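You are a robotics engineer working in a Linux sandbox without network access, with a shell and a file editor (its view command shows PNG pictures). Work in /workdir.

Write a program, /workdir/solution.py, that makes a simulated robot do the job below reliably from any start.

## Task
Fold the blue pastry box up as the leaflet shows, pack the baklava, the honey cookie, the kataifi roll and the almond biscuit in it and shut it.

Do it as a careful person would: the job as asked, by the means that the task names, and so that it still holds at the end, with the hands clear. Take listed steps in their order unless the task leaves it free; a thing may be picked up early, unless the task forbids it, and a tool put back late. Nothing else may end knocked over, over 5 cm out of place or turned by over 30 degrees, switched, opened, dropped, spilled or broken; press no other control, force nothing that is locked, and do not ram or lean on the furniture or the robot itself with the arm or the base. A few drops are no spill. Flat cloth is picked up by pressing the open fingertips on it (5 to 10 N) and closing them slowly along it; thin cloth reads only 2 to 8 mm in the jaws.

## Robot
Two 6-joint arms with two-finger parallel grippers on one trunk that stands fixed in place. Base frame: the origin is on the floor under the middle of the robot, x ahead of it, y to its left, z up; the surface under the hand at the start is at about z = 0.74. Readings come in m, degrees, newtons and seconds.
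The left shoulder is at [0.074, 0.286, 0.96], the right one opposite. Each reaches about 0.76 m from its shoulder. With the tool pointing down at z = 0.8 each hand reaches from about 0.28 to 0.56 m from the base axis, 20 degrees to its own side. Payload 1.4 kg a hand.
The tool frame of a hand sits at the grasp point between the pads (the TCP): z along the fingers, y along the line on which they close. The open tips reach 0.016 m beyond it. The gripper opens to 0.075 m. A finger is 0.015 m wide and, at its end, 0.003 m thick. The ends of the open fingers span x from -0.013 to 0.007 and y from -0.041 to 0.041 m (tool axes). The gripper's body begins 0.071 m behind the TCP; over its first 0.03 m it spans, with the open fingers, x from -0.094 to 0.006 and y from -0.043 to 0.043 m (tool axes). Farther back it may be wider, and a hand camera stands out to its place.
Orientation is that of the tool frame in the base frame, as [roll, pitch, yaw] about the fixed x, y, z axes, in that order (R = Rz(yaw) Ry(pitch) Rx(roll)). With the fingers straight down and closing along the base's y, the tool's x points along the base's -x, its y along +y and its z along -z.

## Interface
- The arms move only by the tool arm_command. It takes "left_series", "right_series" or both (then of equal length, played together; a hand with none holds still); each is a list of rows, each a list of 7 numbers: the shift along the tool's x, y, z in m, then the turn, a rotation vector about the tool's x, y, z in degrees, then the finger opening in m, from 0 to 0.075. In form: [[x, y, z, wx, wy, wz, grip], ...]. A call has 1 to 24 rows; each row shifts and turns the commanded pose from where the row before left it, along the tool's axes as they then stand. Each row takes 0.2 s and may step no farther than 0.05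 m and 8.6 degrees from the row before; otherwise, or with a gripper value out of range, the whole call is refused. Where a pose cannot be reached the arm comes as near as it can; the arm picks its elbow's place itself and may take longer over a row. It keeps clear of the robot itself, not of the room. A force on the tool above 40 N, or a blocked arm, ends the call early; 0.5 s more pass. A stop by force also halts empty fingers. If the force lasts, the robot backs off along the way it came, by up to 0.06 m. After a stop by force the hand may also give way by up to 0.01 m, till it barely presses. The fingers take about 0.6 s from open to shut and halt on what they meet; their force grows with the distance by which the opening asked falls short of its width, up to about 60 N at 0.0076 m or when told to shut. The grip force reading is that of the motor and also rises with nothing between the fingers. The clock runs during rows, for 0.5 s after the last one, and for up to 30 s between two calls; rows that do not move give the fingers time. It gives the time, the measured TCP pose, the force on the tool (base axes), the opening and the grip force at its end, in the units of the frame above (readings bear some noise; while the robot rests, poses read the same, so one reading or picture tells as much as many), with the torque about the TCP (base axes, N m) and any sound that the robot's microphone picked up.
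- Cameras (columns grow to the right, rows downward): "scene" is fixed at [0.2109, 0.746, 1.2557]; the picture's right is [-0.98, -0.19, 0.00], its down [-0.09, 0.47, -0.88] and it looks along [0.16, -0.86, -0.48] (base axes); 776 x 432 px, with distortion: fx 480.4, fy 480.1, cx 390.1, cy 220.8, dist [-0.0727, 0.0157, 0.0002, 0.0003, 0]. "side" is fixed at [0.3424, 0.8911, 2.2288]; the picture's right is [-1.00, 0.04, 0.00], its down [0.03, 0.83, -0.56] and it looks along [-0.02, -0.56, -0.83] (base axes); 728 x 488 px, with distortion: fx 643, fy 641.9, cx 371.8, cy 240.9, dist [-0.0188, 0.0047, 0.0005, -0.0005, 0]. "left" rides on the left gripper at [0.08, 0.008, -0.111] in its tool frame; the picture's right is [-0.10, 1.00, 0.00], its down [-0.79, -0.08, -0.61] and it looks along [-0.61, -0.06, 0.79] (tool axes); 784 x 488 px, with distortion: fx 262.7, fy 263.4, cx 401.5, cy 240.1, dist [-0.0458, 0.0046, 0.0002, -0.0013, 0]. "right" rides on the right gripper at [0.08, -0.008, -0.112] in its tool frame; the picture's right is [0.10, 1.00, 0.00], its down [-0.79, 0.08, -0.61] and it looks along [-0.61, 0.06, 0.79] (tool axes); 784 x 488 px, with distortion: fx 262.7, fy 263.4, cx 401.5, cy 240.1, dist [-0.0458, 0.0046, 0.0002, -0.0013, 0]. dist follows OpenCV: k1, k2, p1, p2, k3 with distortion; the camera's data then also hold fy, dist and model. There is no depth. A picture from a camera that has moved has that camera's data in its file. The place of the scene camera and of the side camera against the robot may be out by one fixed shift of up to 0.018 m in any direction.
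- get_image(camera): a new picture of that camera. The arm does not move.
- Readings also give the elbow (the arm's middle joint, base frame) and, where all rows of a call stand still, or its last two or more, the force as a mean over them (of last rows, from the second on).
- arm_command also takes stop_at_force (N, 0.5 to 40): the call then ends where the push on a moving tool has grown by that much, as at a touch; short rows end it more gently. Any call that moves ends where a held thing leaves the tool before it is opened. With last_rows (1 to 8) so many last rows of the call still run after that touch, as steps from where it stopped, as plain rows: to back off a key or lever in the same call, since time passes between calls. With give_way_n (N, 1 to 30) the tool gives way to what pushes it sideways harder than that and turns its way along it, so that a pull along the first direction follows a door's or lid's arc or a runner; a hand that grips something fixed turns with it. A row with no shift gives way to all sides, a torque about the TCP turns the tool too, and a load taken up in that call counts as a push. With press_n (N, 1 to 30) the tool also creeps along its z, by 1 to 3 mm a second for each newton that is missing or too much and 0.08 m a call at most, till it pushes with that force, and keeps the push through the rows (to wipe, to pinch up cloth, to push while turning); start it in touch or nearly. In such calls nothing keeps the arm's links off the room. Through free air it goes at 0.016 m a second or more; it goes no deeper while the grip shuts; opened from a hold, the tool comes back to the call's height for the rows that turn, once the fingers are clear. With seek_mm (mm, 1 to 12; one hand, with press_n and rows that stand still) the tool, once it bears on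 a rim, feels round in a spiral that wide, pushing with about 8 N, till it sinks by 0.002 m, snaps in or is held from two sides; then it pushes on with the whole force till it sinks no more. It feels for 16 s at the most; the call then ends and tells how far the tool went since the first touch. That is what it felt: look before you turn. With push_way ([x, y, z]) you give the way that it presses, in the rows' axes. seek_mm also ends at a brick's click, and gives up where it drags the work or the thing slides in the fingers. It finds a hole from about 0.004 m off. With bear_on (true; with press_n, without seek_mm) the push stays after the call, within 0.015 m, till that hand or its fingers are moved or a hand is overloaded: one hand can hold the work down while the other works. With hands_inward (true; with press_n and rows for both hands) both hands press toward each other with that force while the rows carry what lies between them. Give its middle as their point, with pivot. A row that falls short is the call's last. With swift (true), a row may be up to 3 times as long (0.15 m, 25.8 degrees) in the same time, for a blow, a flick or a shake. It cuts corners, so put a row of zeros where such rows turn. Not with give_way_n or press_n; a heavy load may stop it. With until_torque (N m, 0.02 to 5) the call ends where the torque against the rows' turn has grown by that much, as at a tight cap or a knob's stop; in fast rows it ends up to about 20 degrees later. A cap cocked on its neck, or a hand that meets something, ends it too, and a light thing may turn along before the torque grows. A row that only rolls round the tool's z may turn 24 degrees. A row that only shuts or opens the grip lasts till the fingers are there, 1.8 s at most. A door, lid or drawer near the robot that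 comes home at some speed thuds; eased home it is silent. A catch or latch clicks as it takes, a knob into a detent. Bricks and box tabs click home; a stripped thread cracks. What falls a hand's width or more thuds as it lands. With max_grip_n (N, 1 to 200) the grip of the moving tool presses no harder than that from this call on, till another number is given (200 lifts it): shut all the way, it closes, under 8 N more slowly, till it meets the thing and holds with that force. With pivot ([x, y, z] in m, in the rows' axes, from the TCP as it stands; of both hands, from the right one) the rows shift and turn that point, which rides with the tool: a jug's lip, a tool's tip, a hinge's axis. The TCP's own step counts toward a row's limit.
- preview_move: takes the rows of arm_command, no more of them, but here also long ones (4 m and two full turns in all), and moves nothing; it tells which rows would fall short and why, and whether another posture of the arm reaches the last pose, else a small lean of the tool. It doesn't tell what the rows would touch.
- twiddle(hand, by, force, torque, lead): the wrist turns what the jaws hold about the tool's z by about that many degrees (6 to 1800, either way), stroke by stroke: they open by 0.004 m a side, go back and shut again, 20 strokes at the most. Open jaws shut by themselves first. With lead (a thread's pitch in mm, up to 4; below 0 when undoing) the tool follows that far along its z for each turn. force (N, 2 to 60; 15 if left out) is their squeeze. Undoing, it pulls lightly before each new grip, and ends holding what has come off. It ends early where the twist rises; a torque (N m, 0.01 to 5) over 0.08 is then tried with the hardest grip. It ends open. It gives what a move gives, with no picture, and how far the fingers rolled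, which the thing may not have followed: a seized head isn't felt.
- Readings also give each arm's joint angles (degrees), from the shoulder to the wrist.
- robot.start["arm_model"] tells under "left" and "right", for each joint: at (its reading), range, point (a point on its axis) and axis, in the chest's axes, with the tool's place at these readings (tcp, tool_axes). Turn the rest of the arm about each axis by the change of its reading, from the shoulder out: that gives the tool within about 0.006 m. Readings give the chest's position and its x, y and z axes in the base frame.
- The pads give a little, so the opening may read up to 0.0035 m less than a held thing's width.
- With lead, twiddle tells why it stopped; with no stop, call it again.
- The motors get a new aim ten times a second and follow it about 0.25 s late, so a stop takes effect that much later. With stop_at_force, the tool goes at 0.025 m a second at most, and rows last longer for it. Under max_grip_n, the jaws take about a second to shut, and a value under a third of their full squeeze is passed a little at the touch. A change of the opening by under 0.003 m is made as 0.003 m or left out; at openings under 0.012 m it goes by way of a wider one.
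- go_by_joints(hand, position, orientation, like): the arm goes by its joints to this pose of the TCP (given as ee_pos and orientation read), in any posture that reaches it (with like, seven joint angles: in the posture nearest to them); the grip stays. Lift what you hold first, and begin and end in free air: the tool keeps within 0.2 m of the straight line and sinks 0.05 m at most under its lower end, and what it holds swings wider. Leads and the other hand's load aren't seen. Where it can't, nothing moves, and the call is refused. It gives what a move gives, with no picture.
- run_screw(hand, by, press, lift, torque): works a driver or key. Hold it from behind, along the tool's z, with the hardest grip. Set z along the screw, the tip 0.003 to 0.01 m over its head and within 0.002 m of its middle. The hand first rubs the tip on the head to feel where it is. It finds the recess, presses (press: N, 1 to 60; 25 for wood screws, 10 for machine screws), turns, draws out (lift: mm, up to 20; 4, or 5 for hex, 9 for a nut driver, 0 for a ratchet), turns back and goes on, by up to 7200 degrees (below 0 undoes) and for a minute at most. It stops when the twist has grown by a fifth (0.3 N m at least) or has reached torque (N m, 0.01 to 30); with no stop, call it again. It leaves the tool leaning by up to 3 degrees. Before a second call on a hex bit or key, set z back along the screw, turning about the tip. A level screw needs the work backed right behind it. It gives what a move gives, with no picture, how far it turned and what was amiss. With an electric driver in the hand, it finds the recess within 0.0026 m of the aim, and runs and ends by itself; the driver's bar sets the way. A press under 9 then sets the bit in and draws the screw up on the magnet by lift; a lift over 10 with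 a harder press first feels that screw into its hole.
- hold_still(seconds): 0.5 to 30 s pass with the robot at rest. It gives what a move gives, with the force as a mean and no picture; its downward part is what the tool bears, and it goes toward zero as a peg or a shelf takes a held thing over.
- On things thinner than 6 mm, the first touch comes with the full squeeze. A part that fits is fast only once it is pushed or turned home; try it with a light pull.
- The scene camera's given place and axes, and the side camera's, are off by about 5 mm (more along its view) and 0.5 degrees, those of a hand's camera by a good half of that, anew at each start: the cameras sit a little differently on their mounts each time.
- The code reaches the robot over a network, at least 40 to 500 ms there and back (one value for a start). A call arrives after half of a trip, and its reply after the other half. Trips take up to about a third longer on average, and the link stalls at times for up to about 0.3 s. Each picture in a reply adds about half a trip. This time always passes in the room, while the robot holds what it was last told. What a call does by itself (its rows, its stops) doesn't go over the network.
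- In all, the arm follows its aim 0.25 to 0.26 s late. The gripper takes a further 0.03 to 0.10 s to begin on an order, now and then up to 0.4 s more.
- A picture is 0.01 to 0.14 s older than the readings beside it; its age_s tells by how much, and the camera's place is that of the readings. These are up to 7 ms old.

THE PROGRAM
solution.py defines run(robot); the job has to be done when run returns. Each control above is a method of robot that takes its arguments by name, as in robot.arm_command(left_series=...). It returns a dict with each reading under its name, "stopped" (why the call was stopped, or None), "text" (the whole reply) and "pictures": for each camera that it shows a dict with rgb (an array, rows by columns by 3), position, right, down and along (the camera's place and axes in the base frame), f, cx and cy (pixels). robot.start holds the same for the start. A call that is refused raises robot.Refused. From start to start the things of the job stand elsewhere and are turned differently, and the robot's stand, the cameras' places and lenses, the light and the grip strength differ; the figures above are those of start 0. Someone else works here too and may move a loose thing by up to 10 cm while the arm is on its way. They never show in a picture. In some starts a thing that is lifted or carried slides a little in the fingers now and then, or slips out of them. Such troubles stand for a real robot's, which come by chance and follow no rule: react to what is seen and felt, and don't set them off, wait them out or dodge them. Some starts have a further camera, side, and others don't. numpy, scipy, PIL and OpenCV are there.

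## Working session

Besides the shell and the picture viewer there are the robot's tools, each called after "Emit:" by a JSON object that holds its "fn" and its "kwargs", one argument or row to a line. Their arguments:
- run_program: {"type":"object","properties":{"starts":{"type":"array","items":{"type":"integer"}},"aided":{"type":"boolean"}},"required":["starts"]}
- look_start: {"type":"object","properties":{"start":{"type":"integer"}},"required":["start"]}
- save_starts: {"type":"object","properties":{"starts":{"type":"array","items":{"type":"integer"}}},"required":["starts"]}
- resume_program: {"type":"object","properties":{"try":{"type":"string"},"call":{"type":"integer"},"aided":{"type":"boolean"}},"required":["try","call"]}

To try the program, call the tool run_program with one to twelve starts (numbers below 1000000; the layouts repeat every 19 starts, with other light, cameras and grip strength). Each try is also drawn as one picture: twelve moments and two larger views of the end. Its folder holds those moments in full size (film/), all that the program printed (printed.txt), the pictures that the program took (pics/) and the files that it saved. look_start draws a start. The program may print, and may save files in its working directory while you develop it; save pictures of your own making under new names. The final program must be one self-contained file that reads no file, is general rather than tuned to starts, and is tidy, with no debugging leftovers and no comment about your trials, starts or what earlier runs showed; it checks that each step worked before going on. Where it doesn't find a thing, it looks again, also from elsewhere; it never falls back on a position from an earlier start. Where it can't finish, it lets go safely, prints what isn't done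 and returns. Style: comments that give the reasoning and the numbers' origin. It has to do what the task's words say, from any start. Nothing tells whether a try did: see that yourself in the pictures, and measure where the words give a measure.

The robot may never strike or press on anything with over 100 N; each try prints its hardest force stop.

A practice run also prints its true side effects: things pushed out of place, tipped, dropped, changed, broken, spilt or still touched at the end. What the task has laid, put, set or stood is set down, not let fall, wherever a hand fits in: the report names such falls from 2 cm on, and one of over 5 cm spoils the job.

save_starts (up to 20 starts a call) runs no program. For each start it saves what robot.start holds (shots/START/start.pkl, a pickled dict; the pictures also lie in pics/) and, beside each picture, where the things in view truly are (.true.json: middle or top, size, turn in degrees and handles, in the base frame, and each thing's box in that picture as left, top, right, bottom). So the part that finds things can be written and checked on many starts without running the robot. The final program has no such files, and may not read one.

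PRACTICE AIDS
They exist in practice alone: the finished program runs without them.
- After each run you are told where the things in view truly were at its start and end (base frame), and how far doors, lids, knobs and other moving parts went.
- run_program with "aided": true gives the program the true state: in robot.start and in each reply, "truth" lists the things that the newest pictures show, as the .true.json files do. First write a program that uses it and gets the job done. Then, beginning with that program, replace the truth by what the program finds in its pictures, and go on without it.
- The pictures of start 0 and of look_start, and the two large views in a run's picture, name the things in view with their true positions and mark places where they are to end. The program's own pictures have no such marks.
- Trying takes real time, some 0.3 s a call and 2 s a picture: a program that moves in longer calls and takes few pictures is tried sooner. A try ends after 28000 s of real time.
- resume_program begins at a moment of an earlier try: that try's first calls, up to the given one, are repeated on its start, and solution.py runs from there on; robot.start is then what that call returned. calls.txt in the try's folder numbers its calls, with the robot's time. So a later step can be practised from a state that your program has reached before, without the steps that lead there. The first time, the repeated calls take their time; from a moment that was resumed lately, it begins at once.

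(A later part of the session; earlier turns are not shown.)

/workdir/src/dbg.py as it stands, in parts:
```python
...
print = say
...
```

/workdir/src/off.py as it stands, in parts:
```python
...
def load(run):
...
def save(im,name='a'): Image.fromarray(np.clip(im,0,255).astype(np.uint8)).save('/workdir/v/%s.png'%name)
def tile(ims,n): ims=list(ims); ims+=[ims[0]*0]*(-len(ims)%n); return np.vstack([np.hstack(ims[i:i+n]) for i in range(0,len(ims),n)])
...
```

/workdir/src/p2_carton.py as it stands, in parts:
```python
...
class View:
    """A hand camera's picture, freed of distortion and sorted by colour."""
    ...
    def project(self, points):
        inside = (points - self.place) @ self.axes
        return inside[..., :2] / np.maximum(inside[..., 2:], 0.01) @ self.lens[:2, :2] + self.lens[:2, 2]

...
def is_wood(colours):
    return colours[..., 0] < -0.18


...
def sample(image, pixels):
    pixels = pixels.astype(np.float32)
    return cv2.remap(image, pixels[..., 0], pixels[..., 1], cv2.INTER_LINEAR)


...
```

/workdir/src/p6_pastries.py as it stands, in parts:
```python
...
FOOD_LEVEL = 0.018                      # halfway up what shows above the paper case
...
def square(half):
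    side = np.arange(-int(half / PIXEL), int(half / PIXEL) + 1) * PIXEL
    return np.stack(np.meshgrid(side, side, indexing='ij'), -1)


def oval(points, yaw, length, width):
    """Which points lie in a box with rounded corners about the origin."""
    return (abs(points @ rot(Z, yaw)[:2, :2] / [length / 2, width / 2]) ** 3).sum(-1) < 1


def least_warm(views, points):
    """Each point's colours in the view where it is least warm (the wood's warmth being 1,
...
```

```bash
cd /workdir/src; cat p4_bench.py
```

```text
# --------------------------------------------- looking at and sliding the carton

class Hand:
    """Makes one hand's waypoints from places on the carton, mirrored for the left."""

    def __init__(self, arm, carton):
        self.arm, self.side, self.carton = arm, arm.side, carton

    def way(self, point, turn, gap=0, finger=0, force=(0, 0, 0), **more):
        axes = self.carton.axes * [self.side, 1, 1]
        return Way(self.arm, self.carton.place + axes @ point, axes @ turn * [1, self.side, 1],
                   gap, finger * self.side, axes @ force, **more)

    def here(self, shift=(0, 0, 0), force=(0, 0, 0), **changes):
        axes, way = self.carton.axes * [self.side, 1, 1], self.arm.way
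        return way.but(point=way.point + axes @ shift, force=axes @ force, **changes)

    def raised(self, height, **changes):
        """The present waypoint, at least so high above the table."""
        return self.arm.way.lifted(max(self.carton.place[2] + height - self.arm.way.point[2], 0), **changes)

    def over_table(self, x, out, height, attitude, middle=0):
        """A waypoint in the base frame, so far out to the hand's own side."""
        mirror = np.diag([1, self.side, 1])
        return Way(self.arm, (x, middle - self.side * out, self.carton.place[2] + height),
                   mirror @ tool(*attitude) @ mirror, 0.075)

    def press(self, point, turn, force, gap=0, top=0.03):
        """Down onto a point, slowly for the last 8 mm, then bearing on it."""
        way = self.way(point, turn, gap)
        return [way.but(point=way.point + top * Z), way.but(point=way.point + 0.008 * Z),
                way.but(rows=2), way.but(force=-force * Z)]


def close_on(way):
    """Brings the open fingers to a pinch and shuts them gently."""
    return [way.but(gap=0.04, rows=2), way.but(gap=0.012, rows=3), way.but(rows=2)]


# Poses for calibration as (x, out, height, attitude): first from high up, to see
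# the whole table, then low down in the attitudes that the folds need.
HIGH_POSES = [(0.33, 0.14, 0.23, (0, 0, 0)), (0.36, 0.14, 0.19, (60, 12, 0)), (0.42, 0.2, 0.2, (25, 25, -20)),
              (0.42, 0.34, 0.19, (0, 12, 0)), (0.34, 0.22, 0.21, (-35, 0, 10))]
LOW_POSES = [(0.33, 0.135, 0.11, (45, 10, 0)), (0.38, 0.13, 0.07, (0, 5, 5)), (0.39, 0.14, 0.07, (0, 25, 25)),
             (0.42, 0.15, 0.09, (0, 40, 0)), (0.4, 0.18, 0.09, (20, 10, -10)), (0.38, 0.11, 0.08, (90, 35, 0)),
             (0.41, 0.12, 0.11, (110, 30, -35)), (0.36, 0.12, 0.12, (80, 35, 15))]

TABLE_FRICTION = 0.6                    # of the card on the wood
GOOD_FIT = 0.04                         # a true fit leaves 1 or 2 % of the outline unexplained


class Bench:
    """Knows where the carton is and how it is folded, and slides it about."""

    def __init__(self, robot):
        self.rig = Rig(robot)
        self.wait, self.shapes = self.rig.wait, []
        self.calibration = Calibration(self.rig.arms)
        self.carton, self.table, self.overview = Carton((0.39, 0, self.calibration.height), 0), None, []
        self.hands = {side: Hand(arm, self.carton) for side, arm in self.rig.arms.items()}
        self.angles, self.tipped = self.carton.angles, False
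        self.rigid = set()              # the creases that locked ends hold square

    def move(self, *ways, **options):
        self.shapes.append(self.carton.edges())
        self.rig.move(*ways, **options)

    def views(self, poses=(), middle=0):
        """Both cameras' pictures from each of these poses, or from where they are."""
        views = []
            if pose:
                self.move(*[hand.over_table(*pose, middle) for hand in self.hands.values()])
            views += [View(self.rig, arm) for arm in self.rig.arms.values()]
        return views

    def calibrate(self, poses, middle, doubt):
        """Calibrates on the flat blank; tries again if it is not found or was moved meanwhile."""
        for attempt in range(3):
            views = self.views([(x + 0.02 * attempt, *rest) for x, *rest in poses], middle)
            blank = find_carton(views, Carton((0, 0, self.calibration.height), 0), 180)
            if blank and self.calibration.add(blank, views, doubt):
                self.carton.place, self.carton.yaw = blank.place.copy(), blank.yaw
                return views
        raise Trouble('the flat blank was not found')

    def survey(self):
        self.overview = self.calibrate(HIGH_POSES, 0, (0.02, 4))
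        self.table = Table(self.overview, self.carton)

    def fit(self, views, loose, reach):
        """Fits the carton to the pictures, about so far from its last place; the loose
        creases may have any angle. Keeps a good fit, and returns the misfit."""
        for view in views:
            view.locate()
        self.angles.update(dict.fromkeys(self.rigid, 90))
        spreads = {**dict.fromkeys(NAMES, 3), **dict.fromkeys([*self.rigid, 'floor'], 0.3), **dict.fromkeys(loose, 30)}
        fit = Fit(self.carton, views, reach, 400 * reach, spreads)
        for _ in range(1 if reach < 0.005 else 3):
            for unknown in range(3):
                fit.scan(unknown, np.linspace(-2, 2, 17) * fit.spread[unknown])
            for name in loose:
                fit.scan(NAMES.index(name) + 3, np.radians([0, *np.arange(-48, 103, 6) - fit.carton.angles[name]]))
        fit.narrow(0.004, 1.5, 6)
        misfit = max(fit.refine().misfit(), 2 * GOOD_FIT * (fit.matches < 40))
        if misfit < GOOD_FIT:
            self.carton.place, self.carton.yaw = fit.carton.place, wrap(fit.carton.yaw)
            self.angles.update(fit.carton.angles)
        return misfit

    def glance(self, *loose):
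        """Corrects the model from where the hands are, if they see enough of the carton,
        and breaks the step off if what they see is plainly different."""
        if self.rig.script is None:
            views = self.views()
            misfit = self.fit(views, loose, 0.004)
            if misfit > GOOD_FIT and min(misfit, self.fit(views, loose, 0.01)) > 4 * GOOD_FIT:
                raise Trouble('the carton has shifted')

    def inspect(self, *loose):
        """Looks at the carton from beside and above it, where the hands are clear of it in any
        state. If it does not fit, it is sought in any shape, and then anew from high up."""
        x, middle = max(self.carton.place[0] - 0.04, 0.3), np.clip(self.carton.place[1], -0.1, 0.1)
        tilts = [0] + [self.angles['back']] * int(20 < self.angles['back'] < 60)    # the lid's weight may tip it
        every = [name for name in NAMES[1:] if name in loose or name not in self.rigid]
        for poses in ([(x + 0.05, 0.21, 0.18, (60, 10, 0)), (x, 0.19, 0.18, (0, 5, 0))], HIGH_POSES[:3]):
            views = self.views(poses, middle)
            found = len(poses) > 2 and find_carton(views, self.carton, 80)
            if found:
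                self.carton.place, self.carton.yaw = found.place, found.yaw
            for (reach, free), tilt in itertools.product(((0.008, loose), (0.025, loose), (0.008, every), (0.04, every)), tilts):
                self.angles['floor'], self.tipped = tilt, tilt > 0
                misfit = self.fit(views, ['floor'] * int(self.tipped) + list(free), reach)
                self.angles['floor'] = 0        # each step begins by pressing it flat
                if misfit < GOOD_FIT:
                    return
        raise Trouble('the carton is not where or as it should be')

    def rehearse(self, action, x, yaw):
        """Plans an action for the carton in this pose, without moving. Returns the guard's
        balls and the places that fingertips and panels take, all as (u, v, z)."""
        states = [vars(thing) for thing in (self.carton, *self.rig.arms.values())] + [self.angles]
        saved, self.shapes = [dict(state) for state in states], []
        self.carton.place, self.carton.yaw, self.rig.script = np.array([x, 0, self.carton.place[2]]), yaw, []
        action()
        tips, balls = ((np.array(part) - self.carton.place) @ self.carton.axes for part in zip(*self.rig.script))
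        for state, before in zip(states, saved):
            state.update(before)
        self.rig.script = None
        return balls, np.unique(np.round(np.vstack([*self.shapes, tips[tips[:, 2] < 0.04]]) / CELL), axis=0) * CELL

    def place(self, action, yaws, farthest, slope):
        """Slides the carton to where the hands can do this action. Their joints allow it
        between two yaws and up to an x that shrinks by slope for each degree. They must
        clear the trunk, and the carton is to clear the other things as far as it can."""
        allowed = POSES[:, 13:-13, (POSES[0, 0, :, 2] >= yaws[0]) & (POSES[0, 0, :, 2] <= yaws[1])].reshape(-1, 3)
        for attempt in range(10):
            poses = np.vstack([allowed, self.carton.pose()])
            x, y, yaw = poses.T
            balls, points = self.rehearse(action, np.clip(x[-1], 0.3, farthest), np.clip(yaw[-1], *yaws))
            cramped = np.zeros(len(poses))
            for near, turn in np.unique(poses[:, ::2], axis=0):
                room = trunk_room(balls @ rot(Z, turn - 90).T + [near, 0, self.carton.place[2]]).min()
                cramped[(x == near) & (yaw == turn)] = max(0.003 - room, 0)
            stretched = np.maximum(x - farthest + slope * yaw, 0) + 0.002 * abs(yaw - np.clip(yaw, *yaws))
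            score = (np.minimum(self.table.clearance(points, poses), 0.018) - 3 * cramped - 0.8 * stretched
                     - 0.05 * abs(x - 0.39) - 0.0001 * abs(yaw) - 0.04 * abs(y))
            goal = poses[np.argmax(score - 0.0002 * abs(wrap(poses - poses[-1]) / POSE_STEP).sum(1))]
            if score[-1] > score.max() - 0.005 - 0.002 * attempt or (abs(wrap(goal - poses[-1]) / POSE_STEP) < 0.35).all():
                return
            if not self.slide(self.table.route(self.carton, goal)):
                return
            self.inspect()

    def slide(self, route):
        """Takes the carton along the route as far as the hands get in one stroke, and tells if they got anywhere."""
        cartons = [self.carton] + [Carton((x, y, self.carton.place[2]), yaw) for x, y, yaw in route[:13]]
        reached = self.angles['front'] > 65 and self.draw(cartons) or not self.rigid and self.drag(cartons)
        self.carton.place, self.carton.yaw = cartons[reached].place, cartons[reached].yaw
        return reached > 0

    def draw(self, cartons):
        """One hand pinches the standing front wall, above the pastries' level, and draws the
        carton by it. Returns the index of the pose that it got to."""
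        wall, tracks = Panel('front', self.angles['front']), []
        for side, pitch in itertools.product((1, -1), (30, 15)):
            turn = face(90, self.angles['front'] - 90, pitch)
            tracks.append(in_reach([Hand(self.rig.arms[side], carton).way(wall.at(0.045, 0.041), turn, 0.0006, spot=PAD, rows=2)
                                    for carton in cartons])[0])
        track = max(tracks, key=len)
        if len(track) < 2:
            return 0

        def above(way, height):
            return way.but(point=way.point - height * way.turn[:, 2], gap=0.022, rows=1)

        self.move(above(track[0], 0.1), above(track[0], 0.03), track[0].but(gap=0.022), *close_on(track[0])[1:])
        self.move(*track[1:], track[-1].but(rows=1))
        self.move(track[-1].but(gap=0.022, rows=3), above(track[-1], 0.1))
        return len(track) - 1

    def tracks(self, hand, cartons):
        """For each spot on the flat panels, a fingertip's waypoints on these cartons, and their
        merit. Pushed ahead of its wrist, a fingertip jams or loses hold; so the hand leans
        outward as far as it takes for the push to aim 16 mm below the table."""
        spots = [(0.18, 0), (0.18, 0.03), (0.18, -0.03), (0.14, 0.03)]
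        if self.angles['back'] < 5:
            spots = [(side * u, v) for side in (1, -1)
                     for u, v in ((0.17, 0), (0.115, -0.072), (0.11, 0.075), (0.09, 0.165), (0.04, 0.215), (0.04, -0.07))]
        for u, v in spots:
            points = np.array([carton.place + carton.axes @ (hand.side * u, v, 0.002) for carton in cartons])
            shifts = np.diff(points, axis=0, prepend=points[:1])
            forces = 8 * (TABLE_FRICTION * shifts / np.maximum(np.linalg.norm(shifts, axis=1), 0.008)[:, None] - Z)
            for roll in (0, 12, 24):
                turn = hand.over_table(0, 0, 0, (90, 12, roll)).turn
                track, sink = in_reach([Way(hand.arm, point, turn, 0, force=force, rows=2) for point, force in zip(points, forces)])
                yield track, 400 * min(sink, 0.016) - 0.01 * roll

    def drag(self, cartons, hold=None):
        """Both hands press a fingertip on the flat panels and drag them, unless one is to hold
        something else. Returns the index of the pose that they got to."""
        best, choices = (0, []), [[([hold] * len(cartons), 0)] if hold and hold.arm is hand.arm else self.tracks(hand, cartons)
                                  for hand in self.hands.values()]
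        for (right, one), (left, other) in itertools.product(*choices):
            apart = np.array([b.point[1] - a.point[1] for a, b in zip(right, left)])
            count = int(np.cumprod(apart > 0.18).sum())
            if count > 1 and count + apart[:count].min() + one + other > best[0]:
                best = count + apart[:count].min() + one + other, [right[:count], left[:count]]
        if not best[1]:
            return 0
        firsts, ends = ([track[i] for track in best[1]] for i in (0, -1))
        self.move(*[first.lifted(height) for first in firsts for height in (0.1, 0.03, 0.008)])
        self.move(*[first.lifted(0) for first in firsts], *best[1][0], *best[1][1])
        for _ in range(2):              # the soft wrists trail by what friction takes beyond that
            short = [(end.point - end.arm.way.point - end.arm.miss()) * [1, 1, 0] for end in ends]
            if 0.003 < np.linalg.norm(short, axis=1).max() < 0.025:
                self.move(*[end.arm.way.but(point=end.arm.way.point + more) for end, more in zip(ends, short)])
        self.move(*ends, *[end.lifted(height) for end in ends for height in (0, 0.008, 0.03, 0.1)])
        return len(best[1][0]) - 1
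```

```bash
cd /workdir/src; cat p5_folds.py; cat off.py x9.py
```

```text
# ------------------------------------------------------------------- folds
#
# A crease springs back to a little over half of the angle it was bent to, so
# each one is bent well beyond where it is to stay. Flaps are pushed with the
# small force that their crease takes (about 0.45 N m per m of crease): the
# wrists give 6 mm for every newton that is not allowed for.

def pinch(hand, panel, along, out, slant, gap=0.0006, finger=0, rows=1):
    """The fingers on both faces of a panel, coming over its free edge at a slant."""
    c, s = cos_sin(slant)
    y, z = panel.inward, -c * panel.out - s * panel.along
    return hand.way(panel.at(along, out, finger * HALF_CARD), np.array([np.cross(y, z), y, z]).T,
                    gap, finger, spot=PAD, rows=rows)


def end_flap(outer, curl):
    """The inner wall, with the outer one at this angle and both top creases bent by curl in all."""
    return Panel('right inner', outer, curl / 2, curl / 2)


# A step's reach is as for place(); loose are the creases that it may move, and done tells
# whether it took. If the action cannot be rehearsed, another one stands in for it.
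Step = namedtuple('Step', 'name action reach loose done rehearsal', defaults=[None])


class Folder(Bench):
    """The folds, in the leaflet's order. Each begins and ends with both hands free."""

    def __init__(self, robot):
        super().__init__(robot)
        self.right, self.left = self.hands[1], self.hands[-1]
        self.tabs = {1: 0, -1: 0}       # how many have clicked in at each end

    def let_go(self):
        """Eases off, opens a little and rises out of the carton."""
        for gap, height in ((0, 0), (0.02, 0.005), (0.02, 0.13)):
            self.move(*[hand.raised(height, gap=max(hand.arm.way.gap, gap), rows=2) for hand in self.hands.values()],
                      max_grip_n=200)
        self.rig.regain()

    def with_free_hands(self, action, *arguments):
        """Lets go and does the action; if either is stopped, it begins again, up to three times."""
        for tries_left in (3, 2, 1, 0):
            try:
                self.let_go()
                return action(*arguments)
            except Trouble as trouble:
                print('Trouble:', trouble)
                if not tries_left:
                    raise

    def hold_floor(self, hand, u, force):
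        return [hand.way((0.1, 0, 0.1), lean(90, 35))] + hand.press((u, 0, 0.002), lean(90, 35), force, top=0.07)

    def lift_edge(self, hand, flap, along, length, pitch, rises):
        """Sets the outer fingertip on the table beside a flat flap and pushes it into the
        cut edge; the edge then follows the fingertip up by friction."""
        def tip(angle, out, push, down=0, height=0, attitude=(pitch, 5), rows=1):
            return hand.way(flap(angle).at(along, out) + (height - HALF_CARD) * Z, lean(0, *attitude), 0.04, -1,
                            -push * flap(angle).out - down * Z, rows=rows)

        self.move(tip(0, length + 0.003, 0, height=0.09), tip(0, length + 0.003, 0, height=0.03))
        self.glance()
        beside, edge = length + 0.003, length - 0.002
        self.move(tip(0, beside, 0, height=0.007), tip(0, beside, 0, rows=2), tip(0, beside, 0, 4))
        return [tip(0, edge, 6, 3, rows=4), tip(0, edge, 5, 1.5), tip(0, edge, 5)] + [
            tip(angle, edge, push, attitude=attitude) for angle, push, attitude in rises]

    def raise_back(self):
        """The back wall has no free edge but its ears', so it is turned up by its right
        ear, in strokes of the 52 degrees that the wrist allows."""
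        right = self.right

        def ear(angle, back=0):
            return Panel('right back ear', back, angle)

        def under(angle, out, roll=30, push=0):
            return right.way(ear(angle).at(0.078, out), lean(0, 5, roll), 0.04, -1, -push * ear(angle).out)

        def grip(back, start, angle=60, out=0.026):
            return pinch(right, ear(angle, back), 0.0815, out, start + 6, finger=-1)

        self.move(*self.hold_floor(self.left, 0.02, 14))
        if self.angles['back'] < 12:
            rises = [(angle, 5 if angle < 38 else 1, (5, 5)) for angle in (6, 16, 26, 34, 38)]
            self.move(*self.lift_edge(right, ear, 0.078, 0.049, 5, rises), under(36, 0.057, 8), under(20, 0.062, 20),
                      under(3, 0.059), under(2, 0.051), under(3, 0.044),
                      *[under(angle, 0.04, push=1) for angle in steps(-2, 58, 11)])
        else:
            self.move(*[grip(self.angles['back'], self.angles['back'], 25, out).but(gap=0.04) for out in (0.09, 0.026)])
        for _ in range(3):
            start = max(self.angles['back'], 0)
            peak = min(start + 52, 88)
            self.move(*close_on(grip(start, start)))
            self.move(*[grip(back, start) for back in steps(start, peak, 8)])
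            self.wait(4)
            self.move(*[grip(back, start) for back in steps(peak, peak / 2, 8)],
                      grip(peak / 2, start, 45).but(gap=0.04, rows=3))
            self.angles.update({'back': peak / 2, 'right back ear': 30})
            self.glance('back')
            if peak == 88 or self.angles['back'] < 12:
                break
        self.move(grip(self.angles['back'], start, 45, 0.075).but(gap=0.03))

    def raise_front(self):
        """Pushing the back wall down tips the floor's front up, and a finger goes under the
        front wall. It then bends it right over, to 153 degrees. The two fingertips work
        as near each other as the hands allow, or the carton would turn between them."""
        right, left, back = self.right, self.left, self.angles['back']

        def on_back(angle, off=0.001):
            return left.way(Panel('back', angle).at(0.04, 0.04, off), lean(90, 38, -8))

        def before(v, z=0.009, push=0, rows=1):     # pushed along the table, the tip would jam
            return right.way((0.045, v, z), face(90, -45, 35), 0.075, 1, (0, push, push), rows=rows)

        def behind(angle, share=1):
            out = np.interp(angle, [0, 45, 100], [0.025, 0.032, 0.036])
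            moment = 0.02 + 0.075 * np.radians(max(angle, 24 + 0.47 * angle))
            force = share * moment / max(out, np.interp(angle, [35, 50], [0.048, 0.03]))
            return right.way(Panel('front', angle).at(0.045, out, -0.001),
                             face(90, np.interp(angle, [50, 100, 170], [-45, -25, -18]), np.interp(angle, [50, 100], [35, 40])),
                             np.interp(angle, [30, 100], [0.075, 0.028]), 1, force * Panel('front', max(angle, 45)).inward)

        floor = left.way((0.03, 0.018, 0.002), lean(90, 39, 18), rows=4)
        approach = [right.way((0.15, -0.02, 0.11), lean(45, 25, 10), 0.05),
                    right.way((0.1, -0.1, 0.08), lean(90, 25, -20), 0.075, 1), before(-0.11, 0.03), before(-0.11)]
        if self.angles['front'] < 20:
            self.move(left.way((0.1, 0, 0.1), lean(90, 35)), on_back(back, 0.025), on_back(back, 0.006), *approach)
            self.move(*[on_back(angle) for angle in steps(back, back - 16, 4)])
            self.angles['floor'] = 15
            self.move(before(-0.078, rows=4))
            self.angles['floor'] = 0
            self.move(*[on_back(angle) for angle in steps(back - 16, back + 4, 7)], on_back(back, 0.012),
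                      floor.but(point=floor.point + 0.03 * Z, rows=1), floor)
        else:
            self.move(*[floor.but(point=floor.point + height * Z, rows=1) for height in (0.1, 0.04)], floor)
            self.move(*approach)
        self.move(floor.but(force=-15 * Z), before(-0.078, 0.006, 0.8, 5))
        self.angles['front'] = max(self.angles['front'], 26)
        self.glance()
        self.move(*[behind(angle) for angle in steps(12, 120, 9)])
        self.angles['front'] = 117
        self.glance('front')
        self.move(*[behind(angle) for angle in steps(120, 156, 8)])
        self.wait(6)                    # a crease that is held takes more of a set
        self.move(*[behind(angle, max(angle - 100, 0) / 56) for angle in steps(156, 65, 14)])
        self.move(right.here((0, -0.01, 0.03)), right.way((0.11, -0.09, 0.08), lean(90, 28), 0.02, -1))
        self.angles['front'] = 88

    def fold_ears(self, side):
        """A fingertip sweeps each ear of this end in, to 173 degrees; it stays at about 95."""
        hand = self.hands[side]
        front, back = end_panel('front ear', side), end_panel('back ear', side)

        def at_front(angle, share=1, rise=0):
            ear, knots = Panel('right front ear', min(self.angles['front'], 90), angle), [-55, 0, 30, 60, 90, 120, 150, 175]
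            point = ear.at(-0.0627, 0.037, -np.interp(angle, [0, 90, 180], [0.005, 0.004, 0.005]))
            attitude = [np.interp(angle, knots, values) for values in (
                (45, 15, 0, -10, 0, 15, 25, 30), (28, 31, 33, 28, 15, 2, -5, -10), (5, 25, 28, 30, 30, 30, 30, 30))]
            point = np.maximum(point, (-1, -1, 0.006)) + [np.interp(angle, [-55, 0], [0.018, 0]), 0, rise]
            return hand.way(point, lean(*attitude), force=share * (0.2 + max(angle, 0) / 100) * ear.inward)

        def at_back(angle, share=1, out=0.037, rise=0, rows=1):
            ear = Panel('right back ear', self.angles['back'], angle)
            point = ear.at(np.interp(angle, [0, 60], [0.0805, 0.0655]), out,
                           -np.interp(angle, [0, 60, 100], [0.009, 0.004, 0.002])) + rise * Z
            return hand.way(np.maximum(point, (-1, -1, 0.003)), lean(0, 20, np.interp(angle, [60, 120], [30, 15])), 0.04, -1,
                            share * (0.2 + angle / 100) * ear.inward, rows=rows)

        def sweep(touch, start, rise):
            self.move(*[touch(angle) for angle in steps(start, 173, 12)])
            self.wait(4)
            self.move(*[touch(angle, max(angle - 100, 0) / 75) for angle in steps(173, 72, 15)], touch(72, 0, rise=rise))

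        self.move(*self.hold_floor(self.hands[-side], 0.04, 12))
        if self.angles['front'] < 78:
            self.stand_front(hand)
        if self.angles[front] < 60:
            self.move(at_front(-55, 0, 0.06), at_front(-55, 0, 0.008), at_front(-55, 0))
            self.glance()
            sweep(at_front, -55, 0.065)
            self.angles[front] = 95
        if self.angles[back] < 60:
            start = self.angles[back] - 5
            self.move(at_back(start, 0, 0.062, 0.05))
            self.glance('back')
            self.move(at_back(start, 0, 0.062, 0.008), at_back(start, 0, 0.06, rows=2), at_back(start, 0, 0.04, rows=3))
            sweep(at_back, start, 0.05)
            self.angles[back] = 95
        self.stand_back(hand)
        self.stand_front(hand)

    def stand_front(self, hand):
        """Folding the ears leans the front wall out; a push stands it up again."""
        def behind(angle, rise=0, push=0, rows=1):
            return hand.way(Panel('front', angle).at(0.06, 0.04, -0.004) + rise * Z, lean(90, 30, -20),
                            force=push * V, rows=rows)

        start = np.clip(self.angles['front'] - 20, 15, 55)
        self.move(behind(start, 0.06), *[behind(angle) for angle in (start, *steps(start, 88, 9))], behind(97, push=0.5, rows=2))
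        self.wait(1)
        self.move(behind(70, rows=2), behind(70, 0.05))
        self.angles['front'] = 84

    def stand_back(self, hand, keep=False):
        """Turns the back wall upright by its folded ear. Unless it is kept there, it springs
        back to about 41 degrees; below 35, the lid's weight would tip the carton over."""
        start = self.angles['back']
        peak = min(start + 54, 91)

        def grip(back, rise=0):
            way = pinch(hand, Panel('right back ear', back, 90), 0.0815, 0.022, start)
            return way.but(point=way.point + rise * Z)

        self.move(grip(start, 0.04).but(gap=0.04), *close_on(grip(start)))
        self.move(*[grip(back) for back in steps(start, peak, 7)])
        self.angles['back'] = peak - 3
        if not keep:
            self.wait(3)
            self.angles['back'] = rest = 0.46 * peak
            self.move(*[grip(back) for back in steps(peak, rest, 8)], grip(rest).but(gap=0.03, rows=3),
                      grip(rest, 0.04).but(gap=0.03))

    def clamp_back(self):
        """The right hand turns the back wall upright, and the left keeps it so by
        pinching the left ear while it holds the floor."""
        right, left = self.right, self.left
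        self.move(left.way((0.12, -0.03, 0.11), lean(45, 30), 0.04), left.way((0.0983, 0, 0.09), lean(0, 38), 0.045),
                  *left.press((0.0983, 0.011, 0.002), lean(0, 40), 10, 0.045, 0.075),
                  right.way((0.11, 0.04, 0.11), lean(0, 5), 0.04))
        self.glance('back')
        if self.angles['back'] < 35:
            self.stand_back(right)
        self.stand_back(right, keep=True)
        self.move(left.here(force=-3 * Z, gap=0.012, rows=4), left.here(force=-3 * Z, gap=0.0006, rows=2),
                  left.here(force=-9 * Z, gap=0.0006, rows=2))
        self.move(right.here(gap=0.03, rows=2), right.here((0, -0.03, 0.05), gap=0.03))

    def clamp_end(self):
        """The right hand pinches the locked right end and holds it down."""
        right = self.right
        self.move(*right.press((0.0981, -0.006, 0.002), lean(0, 33), 2, 0.03, 0.09))
        self.move(right.here(force=-2 * Z, gap=0.014, rows=2), right.here(force=-2 * Z, gap=0.002, rows=3),
                  right.here(force=-9 * Z, gap=0.002, rows=2))

    def curl_end(self, hand):
        """The holding hand leans out by 5 degrees, which lifts the far end flap 26 mm. A finger
        goes under it and pushes it up, so that it stays high enough for both to get behind it."""
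        level = self.rig.arms[-hand.side].way
        tilted = level.but(turn=rot(self.carton.axes @ V, -5 * hand.side) @ level.turn, rows=3)

        def under(u, z, push=0, rows=1):
            return hand.way((u, -0.012, z), lean(0, 18, 30), 0.06, -1, -push * U, rows=rows)

        def behind(outer, curl, out=0.036, off=0.003, push=1):
            flap = end_flap(outer, curl)
            return hand.way(flap.at(-0.012, out, -off), lean(0, np.interp(outer + curl, [0, 80], [20, 30]), 30), 0.04, -1,
                            push * flap.inward)

        self.move(under(0.19, 0.08), under(0.214, 0.05))
        self.glance()
        self.move(tilted, under(0.214, 0.015), under(0.212, 0.006, rows=2))
        self.move(under(0.192, 0.007, 0.5, 4))
        self.move(level.but(rows=4), behind(5, 28, off=0.012).but(rows=3), behind(14, 30, off=0.006), behind(24, 32), behind(35, 34))
        self.move(*[behind(outer, 36) for outer in steps(35, 90, 11)], behind(90, 48, 0.033), behind(90, 62, 0.03))
        self.wait(1)
        self.move(behind(80, 40, push=0), behind(60, 30, push=0), behind(40, 22, push=0))

    def roll_end(self, hand):
        """One finger keeps the outer wall upright while the other rolls the inner wall
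        over the ears; both then squeeze it home, where its two tabs click in."""
        def rolling(outer, curl, out, roll, push, gap=None, off=0.003, rows=1):
            flap, wall = end_flap(outer, curl), Panel('right outer', outer)
            point, turn = flap.at(-0.006, out, -off), face(0, roll, 33)
            gap = gap or (0.0012 + (point - wall.origin) @ wall.inward) / (turn[:, 1] @ wall.inward)
            return hand.way(point, turn, gap, 1, push * np.minimum(flap.inward, (0, 0, 1)), rows=rows)

        def astride(gap, z=0.011, push=0, rows=1):
            return hand.way((0.0981, -0.006, z), lean(0, 33), gap, force=-push * Z, rows=rows)

        self.move(rolling(46, 18, 0.034, 38, 0, 0.01, 0.017))
        self.move(rolling(52, 20, 0.032, 38, 0, 0.02), rolling(70, 28, 0.031, 38, 0.5, 0.04, rows=2),
                  rolling(88, 38, 0.03, 38, 0.5, 0.055, rows=2), rolling(90, 60, 0.03, 36, 1, 0.058, rows=2),
                  rolling(90, 80, 0.031, 34, 1.5, 0.052, rows=2))
        self.move(rolling(90, 98, 0.034, 27, 2), rolling(90, 115, 0.037, 15, 2), rolling(90, 135, 0.04, 3, 2),
                  rolling(90, 152, 0.042, 0, 0.5, off=0.002, rows=2), rolling(90, 162, 0.042, 0, 0, off=0.002))
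        self.move(astride(0.008), astride(0), astride(0, rows=2))
        self.move(astride(0, rows=2), astride(0, 0.008, 6, 3), astride(0, 0.002, 10, 4), max_grip_n=6)
        self.move(hand.here(rows=2), hand.here(gap=0.02, rows=3), max_grip_n=200)

    def close_end(self, side):
        hand, names = self.hands[side], [end_panel(name, side) for name in ('outer', 'top', 'inner')]
        (self.clamp_back if side > 0 else self.clamp_end)()
        for _ in range(3):
            if self.angles[names[0]] < 25:
                self.curl_end(hand)
                self.angles.update(zip(names, (48, 10, 10)))
            self.move(hand.way((0.178, -0.006, 0.088), face(0, 30, 33), 0.04, -1),
                      hand.way((0.165, -0.006, 0.105), face(0, 30, 33), 0.02, 1),
                      hand.way((0.185, -0.006, 0.1), face(0, 35, 33), 0.01, 1))
            self.glance(*names)
            if self.angles[names[0]] > 25:
                clicks = self.rig.clicks
                self.roll_end(hand)
                self.tabs[side] += self.rig.clicks - clicks
                self.angles.update(dict.fromkeys(names, 90))
                if self.tabs[side] > 1:
                    self.rigid |= {'front', 'back', end_panel('front ear', side), end_panel('back ear', side), *names}
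                return

    def hold_front(self, hand):
        """Astride the front wall, clear of the lid's wings."""
        return [hand.way((0.12, -0.055, 0.11), lean(90, 40), 0.03),
                *hand.press((0.047, -0.0535, 0.002), lean(90, 35), 12, 0.03, 0.075)]

    def fold_wing(self, side):
        """Turns the wing by a pinch as far as the wrist goes, then squeezes it flat to the lid."""
        hand = self.hands[side]

        def grip(angle, gap=0.0006, along=0.1654, out=0.027, rows=1):
            return pinch(hand, Panel('right wing', back, lid, angle), along, out, 42, gap, rows=rows)

        def squeeze(u, front, behind, push=0, rows=1):
            return hand.way(Panel('lid', back, lid).at(0.0925 + u, 0.055, front), face(90, 90 - back - lid, 50),
                            front + behind, 1, -push * U, spot=(-0.002, 0, 0.015), rows=rows)

        self.move(*self.hold_front(self.hands[-side]), hand.way((0.16, 0, 0.12), lean(30, 35), 0.04))
        self.glance('lid')
        back, lid, start = self.angles['back'], self.angles['lid'], self.angles[end_panel('wing', side)]
        if start < 45:
            self.move(grip(start, 0.04, 0.1834, 0.075), *close_on(grip(start)))
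            self.move(*[grip(angle) for angle in steps(start, 106, 8)])
            self.wait(1)
            self.move(*[grip(angle) for angle in steps(106, 65, 8)], grip(65, 0.03, rows=3), grip(65, 0.03, 0.1734, 0.065))
        self.move(squeeze(0.06, 0.035, 0.015), squeeze(0.035, 0.025, 0.018), squeeze(0.012, 0.025, 0.016),
                  squeeze(0, 0.025, 0.012, 1), squeeze(-0.013, 0.025, 0.007, 1), squeeze(-0.022, 0.022, 0.003, 0.5),
                  squeeze(-0.027, 0.012, 0.002, rows=2), squeeze(-0.028, 0.004, 0.001, rows=2))
        self.wait(2)
        self.move(squeeze(-0.024, 0.022, 0.006, rows=2), squeeze(-0.01, 0.028, 0.012), squeeze(0.03, 0.028, 0.016))
        self.angles[end_panel('wing', side)] = 98

    def fold_tuck(self):
        """Bends the tuck flap to 115 degrees. Half of that turn comes from leaning the lid
        back, which also leaves the box open for packing."""
        def grip(lid, tuck, gap=0.0006, out=0.024, rows=1):
            return pinch(self.right, Panel('tuck', self.angles['back'], lid, tuck), 0.03, out, 22, gap, rows=rows)

        self.move(*self.hold_front(self.left), self.right.way((0.14, 0.02, 0.21), lean(90, 35, -5), 0.05))
        self.glance('lid')
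        start = np.array([self.angles['lid'], max(self.angles['tuck'], 10)])
        self.move(grip(*start, 0.05, 0.07), *close_on(grip(*start)))
        self.move(*[grip(*start + t * ((-65, 115) - start)) for t in steps(0, 1, 0.1)])
        self.angles.update(lid=-65, tuck=115)
        self.wait(2)
        self.move(*[grip(-65 + 28 * t, 115 - 50 * t) for t in steps(0, 1, 0.2)], grip(-37, 65, 0.04, rows=3),
                  grip(-37, 65, 0.04, 0.07))
        self.move(self.right.way((0.17, 0.03, 0.22), lean(60, 25), 0.04))
        self.angles.update(lid=-29, tuck=61)

    def folds(self):
        """The folds as steps. Their reach is where the joints allow them."""
        def bent(least, *names):
            return lambda: min(self.angles[name] for name in names) > least

        square, roomy = ((-5, 5), 0.41, 0), ((-10, 10), 0.43, 0)
        folds = [Step('raise the back wall', self.raise_back, ((-5, 20), 0.41, 0.004),
                      ['back', 'right back ear'], bent(30, 'back')),
                 Step('raise the front wall', self.raise_front, ((0, 40), 0.44, 0.002),
                      ['back', 'front', 'right front ear', 'left front ear'], bent(75, 'front'))]
        for side in (1, -1):
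            ears = [end_panel('front ear', side), end_panel('back ear', side)]
            folds.append(Step('fold in the ' + end_panel('ears', side), partial(self.fold_ears, side), square,
                              ['back', 'front'] + ears, lambda ears=ears: bent(62, 'front', *ears)() and not self.tipped))
        for side in (1, -1):
            end = [end_panel(name, side) for name in ('outer', 'top', 'inner')]
            folds.append(Step('lock the ' + end_panel('end', side), partial(self.close_end, side), square,
                              ['back', 'lid'] + end, lambda side=side, end=end: self.tabs[side] > 1 and bent(60, *end)()))
        for side in (-1, 1):
            wing = end_panel('wing', side)
            folds.append(Step('fold the ' + wing, partial(self.fold_wing, side), roomy, ['lid', wing], bent(85, wing)))
        return folds + [Step('fold the tuck flap', self.fold_tuck, roomy, ['lid', 'tuck'], bent(50, 'tuck'))]

    def attempt(self, step):
        """Does a step, looks at what came of it, and repeats it up to four times."""
        for _ in range(5):
            try:
                self.place(step.rehearsal or step.action, *step.reach)
                step.action()
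            except Trouble as trouble:
                print('Trouble:', trouble)
            self.with_free_hands(self.inspect, *step.loose)
            if step.done():
                return
        raise Trouble('it did not take in five tries')
"""offline helpers: replay the pictures of a run"""
import os,sys,glob,json; os.makedirs('/tmp/dry',exist_ok=True); os.chdir('/tmp/dry')
exec(''.join(open(f).read() for f in sorted(glob.glob('/workdir/src/p[0-9]_*.py'))+['/workdir/src/dbg.py']))
from PIL import Image
del print
def load(run):
    d='/workdir/runs/'+run; rec=pickle.load(open(d+'/rec.pkl','rb'))
    class R: start=rec[0][1]
    rig=Rig(R); views=[]; spy=Spy(R); fs={c:[f for f in sorted(glob.glob(d+'/pics/*_%s.png'%c)) if '/000_' not in f] for c in('left','right')}
    for i,(name,r) in enumerate(rec[1:],1):
        spy.note(name,r)
        if name=='get_image':
            cam=list(r['pictures'])[0]
            if cam not in('left','right'): continue
            r['pictures'][cam]['rgb']=np.array(Image.open(fs[cam].pop(0)).convert('RGB'))
            R.get_image=lambda camera:r; views.append(View(R,rig.arms[1 if cam=='right' else -1])); views[-1].n=i
        elif 'left_ee_pos' in r: rig.take(r)
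    return rig,views,spy
def save(im,name='a'): Image.fromarray(np.clip(im,0,255).astype(np.uint8)).save('/workdir/v/%s.png'%name)
def tile(ims,n): ims=list(ims); ims+=[ims[0]*0]*(-len(ims)%n); return np.vstack([np.hstack(ims[i:i+n]) for i in range(0,len(ims),n)])
def up(m): return m[::-1,::-1]

DATA=[]
def dump(b,views,name,kind):
    t=b.robot.truth[name]; g=b.robot.gauge
    DATA.append(dict(name=name,kind=kind,place=np.r_[gauged(b.robot,t['centre'])[:2],b.carton.place[2]+DISH_LEVEL],z=t['centre'][2],yaw=t['yaw']+g[1][1]-g[0][1],tilt=t['tilt'],pastry=dict(vars(b.pastries[name])),
        others={n:gauged(b.robot,b.robot.truth[n]['centre']) for n in PASTRIES if n in b.robot.truth and n!=name},
        views=[dict(rgb=v.rgb,lens=v.lens,place=v.place,axes=v.axes,width=v.width,mount=v.arm.mount) for v in views]))
    say(name,kind,I((DATA[-1]['place']-b.carton.place)@b.carton.axes,1e3),t['centre'][2],t['tilt'])
    pickle.dump(DATA,open('data.pkl','wb'))
def run(robot):
    b=restore(robot,Packer,*FROM); rng=np.random.default_rng(b.robot.n)
    try:
      for k,name in enumerate(PASTRIES):
        pastry=b.pastries[name]; hand=b.hands[-1 if pastry.place[1]>b.carton.place[1] else 1]; arm=hand.arm
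        home=pastry.place.copy(); u0,v0,_=(home-b.carton.place)@b.carton.axes; u0=abs(u0)
        for u,v in ((u0-0.07,v0-0.03),(0.19,-0.02),(0.135,-0.015),(0.06,0) if k%2 else (0.02,0.01)):
            b.move(hand.way((0.19,-0.015,0.13),lean(0,25),0.056,spot=PAD))
            (beside,above,grip),pitch=b.plan_grip(hand,pastry); b.move(above.lifted(0.02),above); dump(b,[View(b.rig,arm)],name,'above')
            if u<0.1: break
            b.move(grip.lifted(0.012,rows=1),grip,max_grip_n=SOFT_GRIP); b.move(grip.but(gap=0,rows=1),grip.but(gap=0)); b.wait(1.5)
            w=hand.way((u,v,0.063),lean(rng.uniform(-10,30)*(u>0.15),28),spot=PAD)
            b.move(above.but(gap=0,rows=3),w); b.move(w.but(gap=0.045),w.but(gap=0.045,rows=3)); pastry.place[:2]=w.point[:2]
            got=[]; global find_pastries; f=find_pastries
            find_pastries=lambda views,m,r:(got.extend(views),[])[1]
            try: b.seek(hand,pastry)
            except Trouble: pass
            find_pastries=f; dump(b,got,name,'seek'); pastry.place,pastry.yaw=DATA[-1]['place'].copy(),DATA[-1]['yaw']
            if DATA[-1]['tilt']>45: break
        b.move(grip.lifted(0.012,rows=1),grip,max_grip_n=SOFT_GRIP); b.move(grip.but(gap=0,rows=1),grip.but(gap=0)); b.wait(1.5)
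        w=hand.way((0.2,-0.09+0.13*(k%2),0.022),lean(0,20),spot=PAD); b.move(above.but(gap=0,rows=3),w.lifted(0.06),w); b.move(w.but(gap=0.045),w.but(gap=0.045,rows=3)); pastry.place[:2]=w.point[:2]
        b.let_go(); b.inspect('lid')
    except Exception: say(traceback.format_exc()[-700:])
    finally: b.robot.save()
```

```bash
cd /workdir/src; cat > t31.py <<'EOF'
from off import *
class V:
    colours=View.colours; own_hand=View.own_hand; project=View.project
    def locate(s): pass
    def __init__(s,d):
        vars(s).update(d); s.arm=type('A',(),dict(mount=d['mount']))
def data():
    out=[]
    for r in ('099_start29','100_start35','101_start31'):
        for d in pickle.load(open('/workdir/runs/%s/data.pkl'%r,'rb')):
            d['views']=[V(v) for v in d['views']]; d['run']=r; out.append(d)
    return out
if __name__=='__main__':
    D=[d for d in data() if d['kind']=='seek']; ims=[]
    for d in D:
        print(d['run'],d['name'],d['tilt'],round(d['z'],3),{k:round(float(d['pastry'][k]),2) for k in('paleness','brightness','redness','contrast')})
        cells=square(0.06); pts=d['place']+np.dstack([cells,np.full(cells.shape[:2],FOOD_LEVEL)])
        v=d['views'][1]; c=least_warm(d['views'],pts)
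        row=[sample(v.rgb,v.project(pts)), np.dstack([np.clip(c[...,2],0,1.5)*170]*3), np.dstack([np.clip(-c[...,0],0,0.5)*510]*3)]
        ims.append(cv2.resize(np.hstack(row).astype(np.float32),None,fx=2,fy=2,interpolation=cv2.INTER_NEAREST))
    save(tile(ims,4))
EOF
python3 t31.py; grep -l find3 ../runs/0[89]*/log.txt | head -30
```

```text
099_start29 baklava 31 0.759 {'paleness': -0.33, 'brightness': 0.85, 'redness': 0.5, 'contrast': 0.85}
099_start29 baklava 0 0.754 {'paleness': -0.33, 'brightness': 0.85, 'redness': 0.5, 'contrast': 0.85}
099_start29 baklava 0 0.754 {'paleness': -0.33, 'brightness': 0.85, 'redness': 0.5, 'contrast': 0.85}
099_start29 honey cookie 5 0.762 {'paleness': -0.32, 'brightness': 0.62, 'redness': 0.62, 'contrast': 0.87}
099_start29 honey cookie 0 0.754 {'paleness': -0.32, 'brightness': 0.62, 'redness': 0.62, 'contrast': 0.87}
099_start29 honey cookie 0 0.754 {'paleness': -0.32, 'brightness': 0.62, 'redness': 0.62, 'contrast': 0.87}
099_start29 kataifi roll 0 0.754 {'paleness': -0.34, 'brightness': 0.58, 'redness': 0.53, 'contrast': 0.59}
099_start29 kataifi roll 0 0.754 {'paleness': -0.34, 'brightness': 0.58, 'redness': 0.53, 'contrast': 0.59}
099_start29 kataifi roll 0 0.754 {'paleness': -0.34, 'brightness': 0.58, 'redness': 0.53, 'contrast': 0.59}
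099_start29 almond biscuit 0 0.759 {'paleness': -0.12, 'brightness': 1.37, 'redness': 0.47, 'contrast': 0.35}
099_start29 almond biscuit 0 0.754 {'paleness': -0.12, 'brightness': 1.37, 'redness': 0.47, 'contrast': 0.35}
099_start29 almond biscuit 0 0.754 {'paleness': -0.12, 'brightness': 1.37, 'redness': 0.47, 'contrast': 0.35}
100_start35 baklava 59 0.773 {'paleness': -0.35, 'brightness': 0.81, 'redness': 0.49, 'contrast': 0.61}
101_start31 baklava 180 0.754 {'paleness': -0.36, 'brightness': 0.89, 'redness': 0.5, 'contrast': 0.8}
101_start31 honey cookie 180 0.754 {'paleness': -0.35, 'brightness': 0.67, 'redness': 0.62, 'contrast': 0.79}
101_start31 kataifi roll 15 0.761 {'paleness': -0.33, 'brightness': 0.58, 'redness': 0.5, 'contrast': 0.6}
101_start31 kataifi roll 0 0.754 {'paleness': -0.33, 'brightness': 0.58, 'redness': 0.5, 'contrast': 0.6}
101_start31 kataifi roll 0 0.754 {'paleness': -0.33, 'brightness': 0.58, 'redness': 0.5, 'contrast': 0.6}
101_start31 almond biscuit 6 0.762 {'paleness': -0.12, 'brightness': 1.26, 'redness': 0.44, 'contrast': 0.34}
101_start31 almond biscuit 0 0.754 {'paleness': -0.12, 'brightness': 1.26, 'redness': 0.44, 'contrast': 0.34}
101_start31 almond biscuit 0 0.754 {'paleness': -0.12, 'brightness': 1.26, 'redness': 0.44, 'contrast': 0.34}
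../runs/089_start4/log.txt
../runs/090_start0/log.txt
../runs/090_start4/log.txt
../runs/091_start1/log.txt
../runs/091_start2/log.txt
../runs/093_start22/log.txt
../runs/093_start24/log.txt
../runs/093_start26/log.txt
../runs/094_start30/log.txt
../runs/094_start33/log.txt
../runs/094_start43/log.txt
../runs/098_start29/log.txt
```

View /workdir/v/a.png

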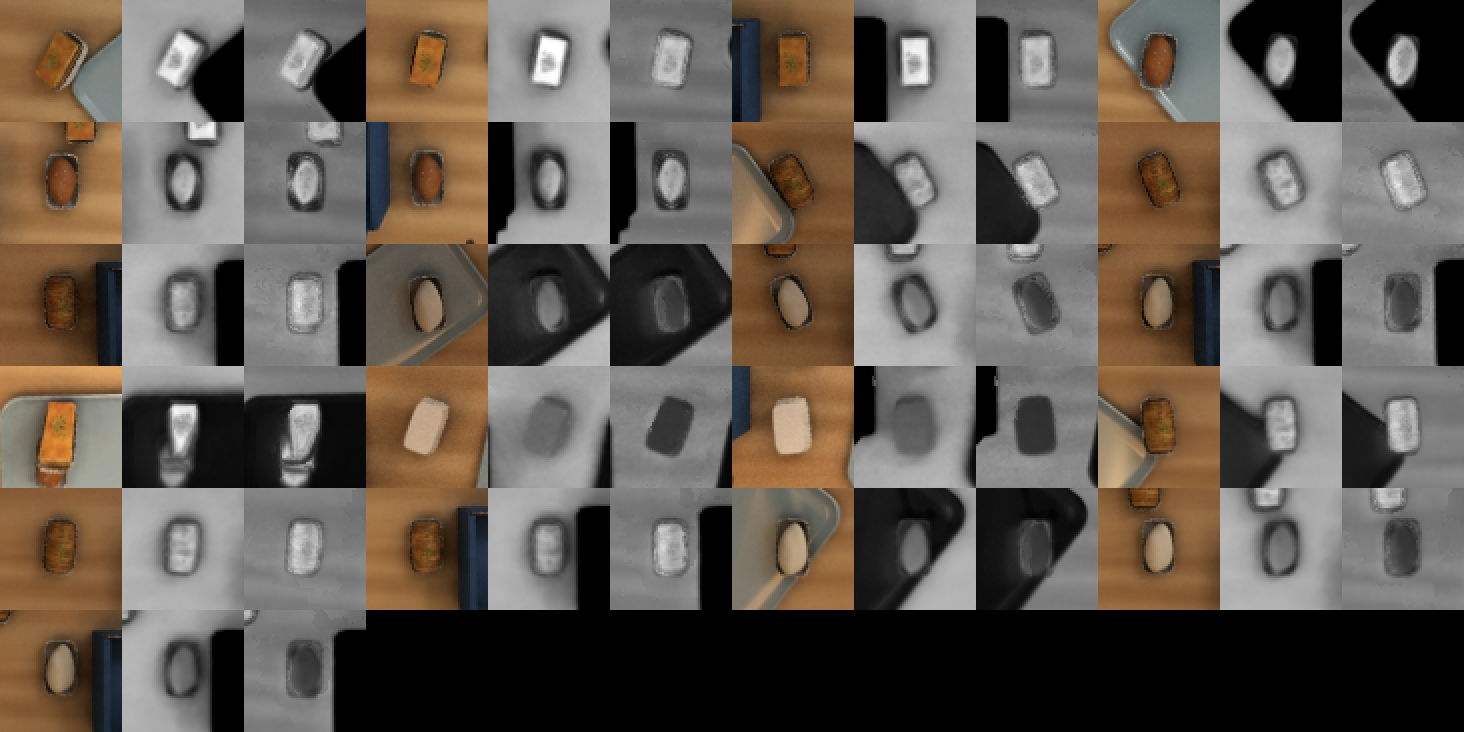

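```bash
cd /workdir/src; cat > t32.py <<'EOF'
from t31 import *
for d in data():
    cells=square(0.06); pts=d['place']+np.dstack([cells,np.full(cells.shape[:2],FOOD_LEVEL)]); o=[]
    for v in d['views']:
        c=v.colours(); w=np.median(c[is_wood(c),0]); s=sample(c,v.project(pts))[oval(cells,d['yaw'],0.04,0.017)]
        o.append('%.2f:%.2f b%.2f'%(w,np.median(s[:,0])/w,np.median(s[:,1])))
    if d['kind']=='seek' or d['tilt']<5: print(d['run'][-2:],d['name'][:3],d['kind'][0],d['tilt'],*o)
EOF
python3 t32.py | awk 'NR%2==0'; grep -h -B1 -A1 find3 ../runs/09[034]*/log.txt | grep -E "find3" | cut -c1-120 | head -30
```

```text
29 bak s 31 -0.22:1.75 b0.77 -0.22:1.69 b0.82 -0.22:1.65 b0.80
29 bak a 0 -0.22:1.61 b0.85
29 bak a 0 -0.22:1.65 b0.82
29 hon s 5 -0.23:1.45 b0.71 -0.23:1.46 b0.73 -0.22:1.45 b0.73
29 hon a 0 -0.22:1.42 b0.40
29 hon a 0 -0.22:1.50 b0.60
29 kat s 0 -0.26:1.31 b0.73 -0.26:1.35 b0.75 -0.26:1.39 b0.78
29 kat s 0 -0.27:1.39 b0.72 -0.25:1.45 b0.72 -0.26:1.42 b0.80
29 kat s 0 -0.26:1.36 b0.70 -0.25:1.40 b0.68 -0.26:1.35 b0.73
29 alm a 0 -0.25:0.45 b1.25
29 alm a 0 -0.26:0.43 b1.34
29 alm a 0 -0.25:0.46 b1.37
29 alm a 0 -0.26:0.48 b1.46
35 bak s 59 -0.25:1.52 b0.86 -0.25:1.50 b0.86 -0.25:1.52 b0.86
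31 bak s 180 -0.23:0.47 b1.48 -0.25:0.41 b1.59 -0.25:0.42 b1.53
31 hon s 180 -0.23:0.45 b1.43 -0.25:0.38 b1.48 -0.25:0.38 b1.53
31 kat s 15 -0.25:1.33 b0.76 -0.25:1.41 b0.73 -0.25:1.48 b0.77
31 kat a 0 -0.25:1.29 b0.67
31 kat a 0 -0.25:1.30 b0.65
31 alm s 6 -0.26:0.44 b1.56 -0.25:0.45 b1.51 -0.24:0.51 b1.45
31 alm a 0 -0.25:0.43 b1.46
31 alm a 0 -0.25:0.46 b1.39
 find3 487 kat [1, 0] -1 c0.77 | alm [-1, -1] -2 c0.50
 find3 517 alm [-1, -2] -2 c0.47
 find3 527 alm [-1, -2] -5 c0.44
 find3 473 hon [-1, 2] 0 c0.81
 find3 324 bak [-11, -3] -40 c0.58 | hon [-16, 2] -35 c0.36 | ?[684, 382] 151 c0.20 | ?[571, 458] 47 c0.14
 find3 334 hon [-2, 1] -5 c0.72 | bak [2, 1] -2 c0.66
 find3 339 ?[688, 363] 72 c0.19 | ?[504, 427] 118 c0.11
 find3 349 hon [-2, 0] 0 c0.49
 find3 368 hon [-2, -1] -3 c0.95
 find3 387 hon [-1, -1] -1 c0.94
 find3 406 hon [-1, -1] -2 c0.94
 find3 425 hon [-1, -2] -3 c0.94
 find3 394 kat [1, 1] -2 c0.67 | alm [2, -1] -6 c0.38
 find3 421 kat [-1, 1] 0 c0.78 | alm [1, 1] -7 c0.49
 find3 368 kat [1, 0] 0 c0.73 | alm [0, 2] -5 c0.50
 find3 341 hon [0, 2] -2 c0.75
```

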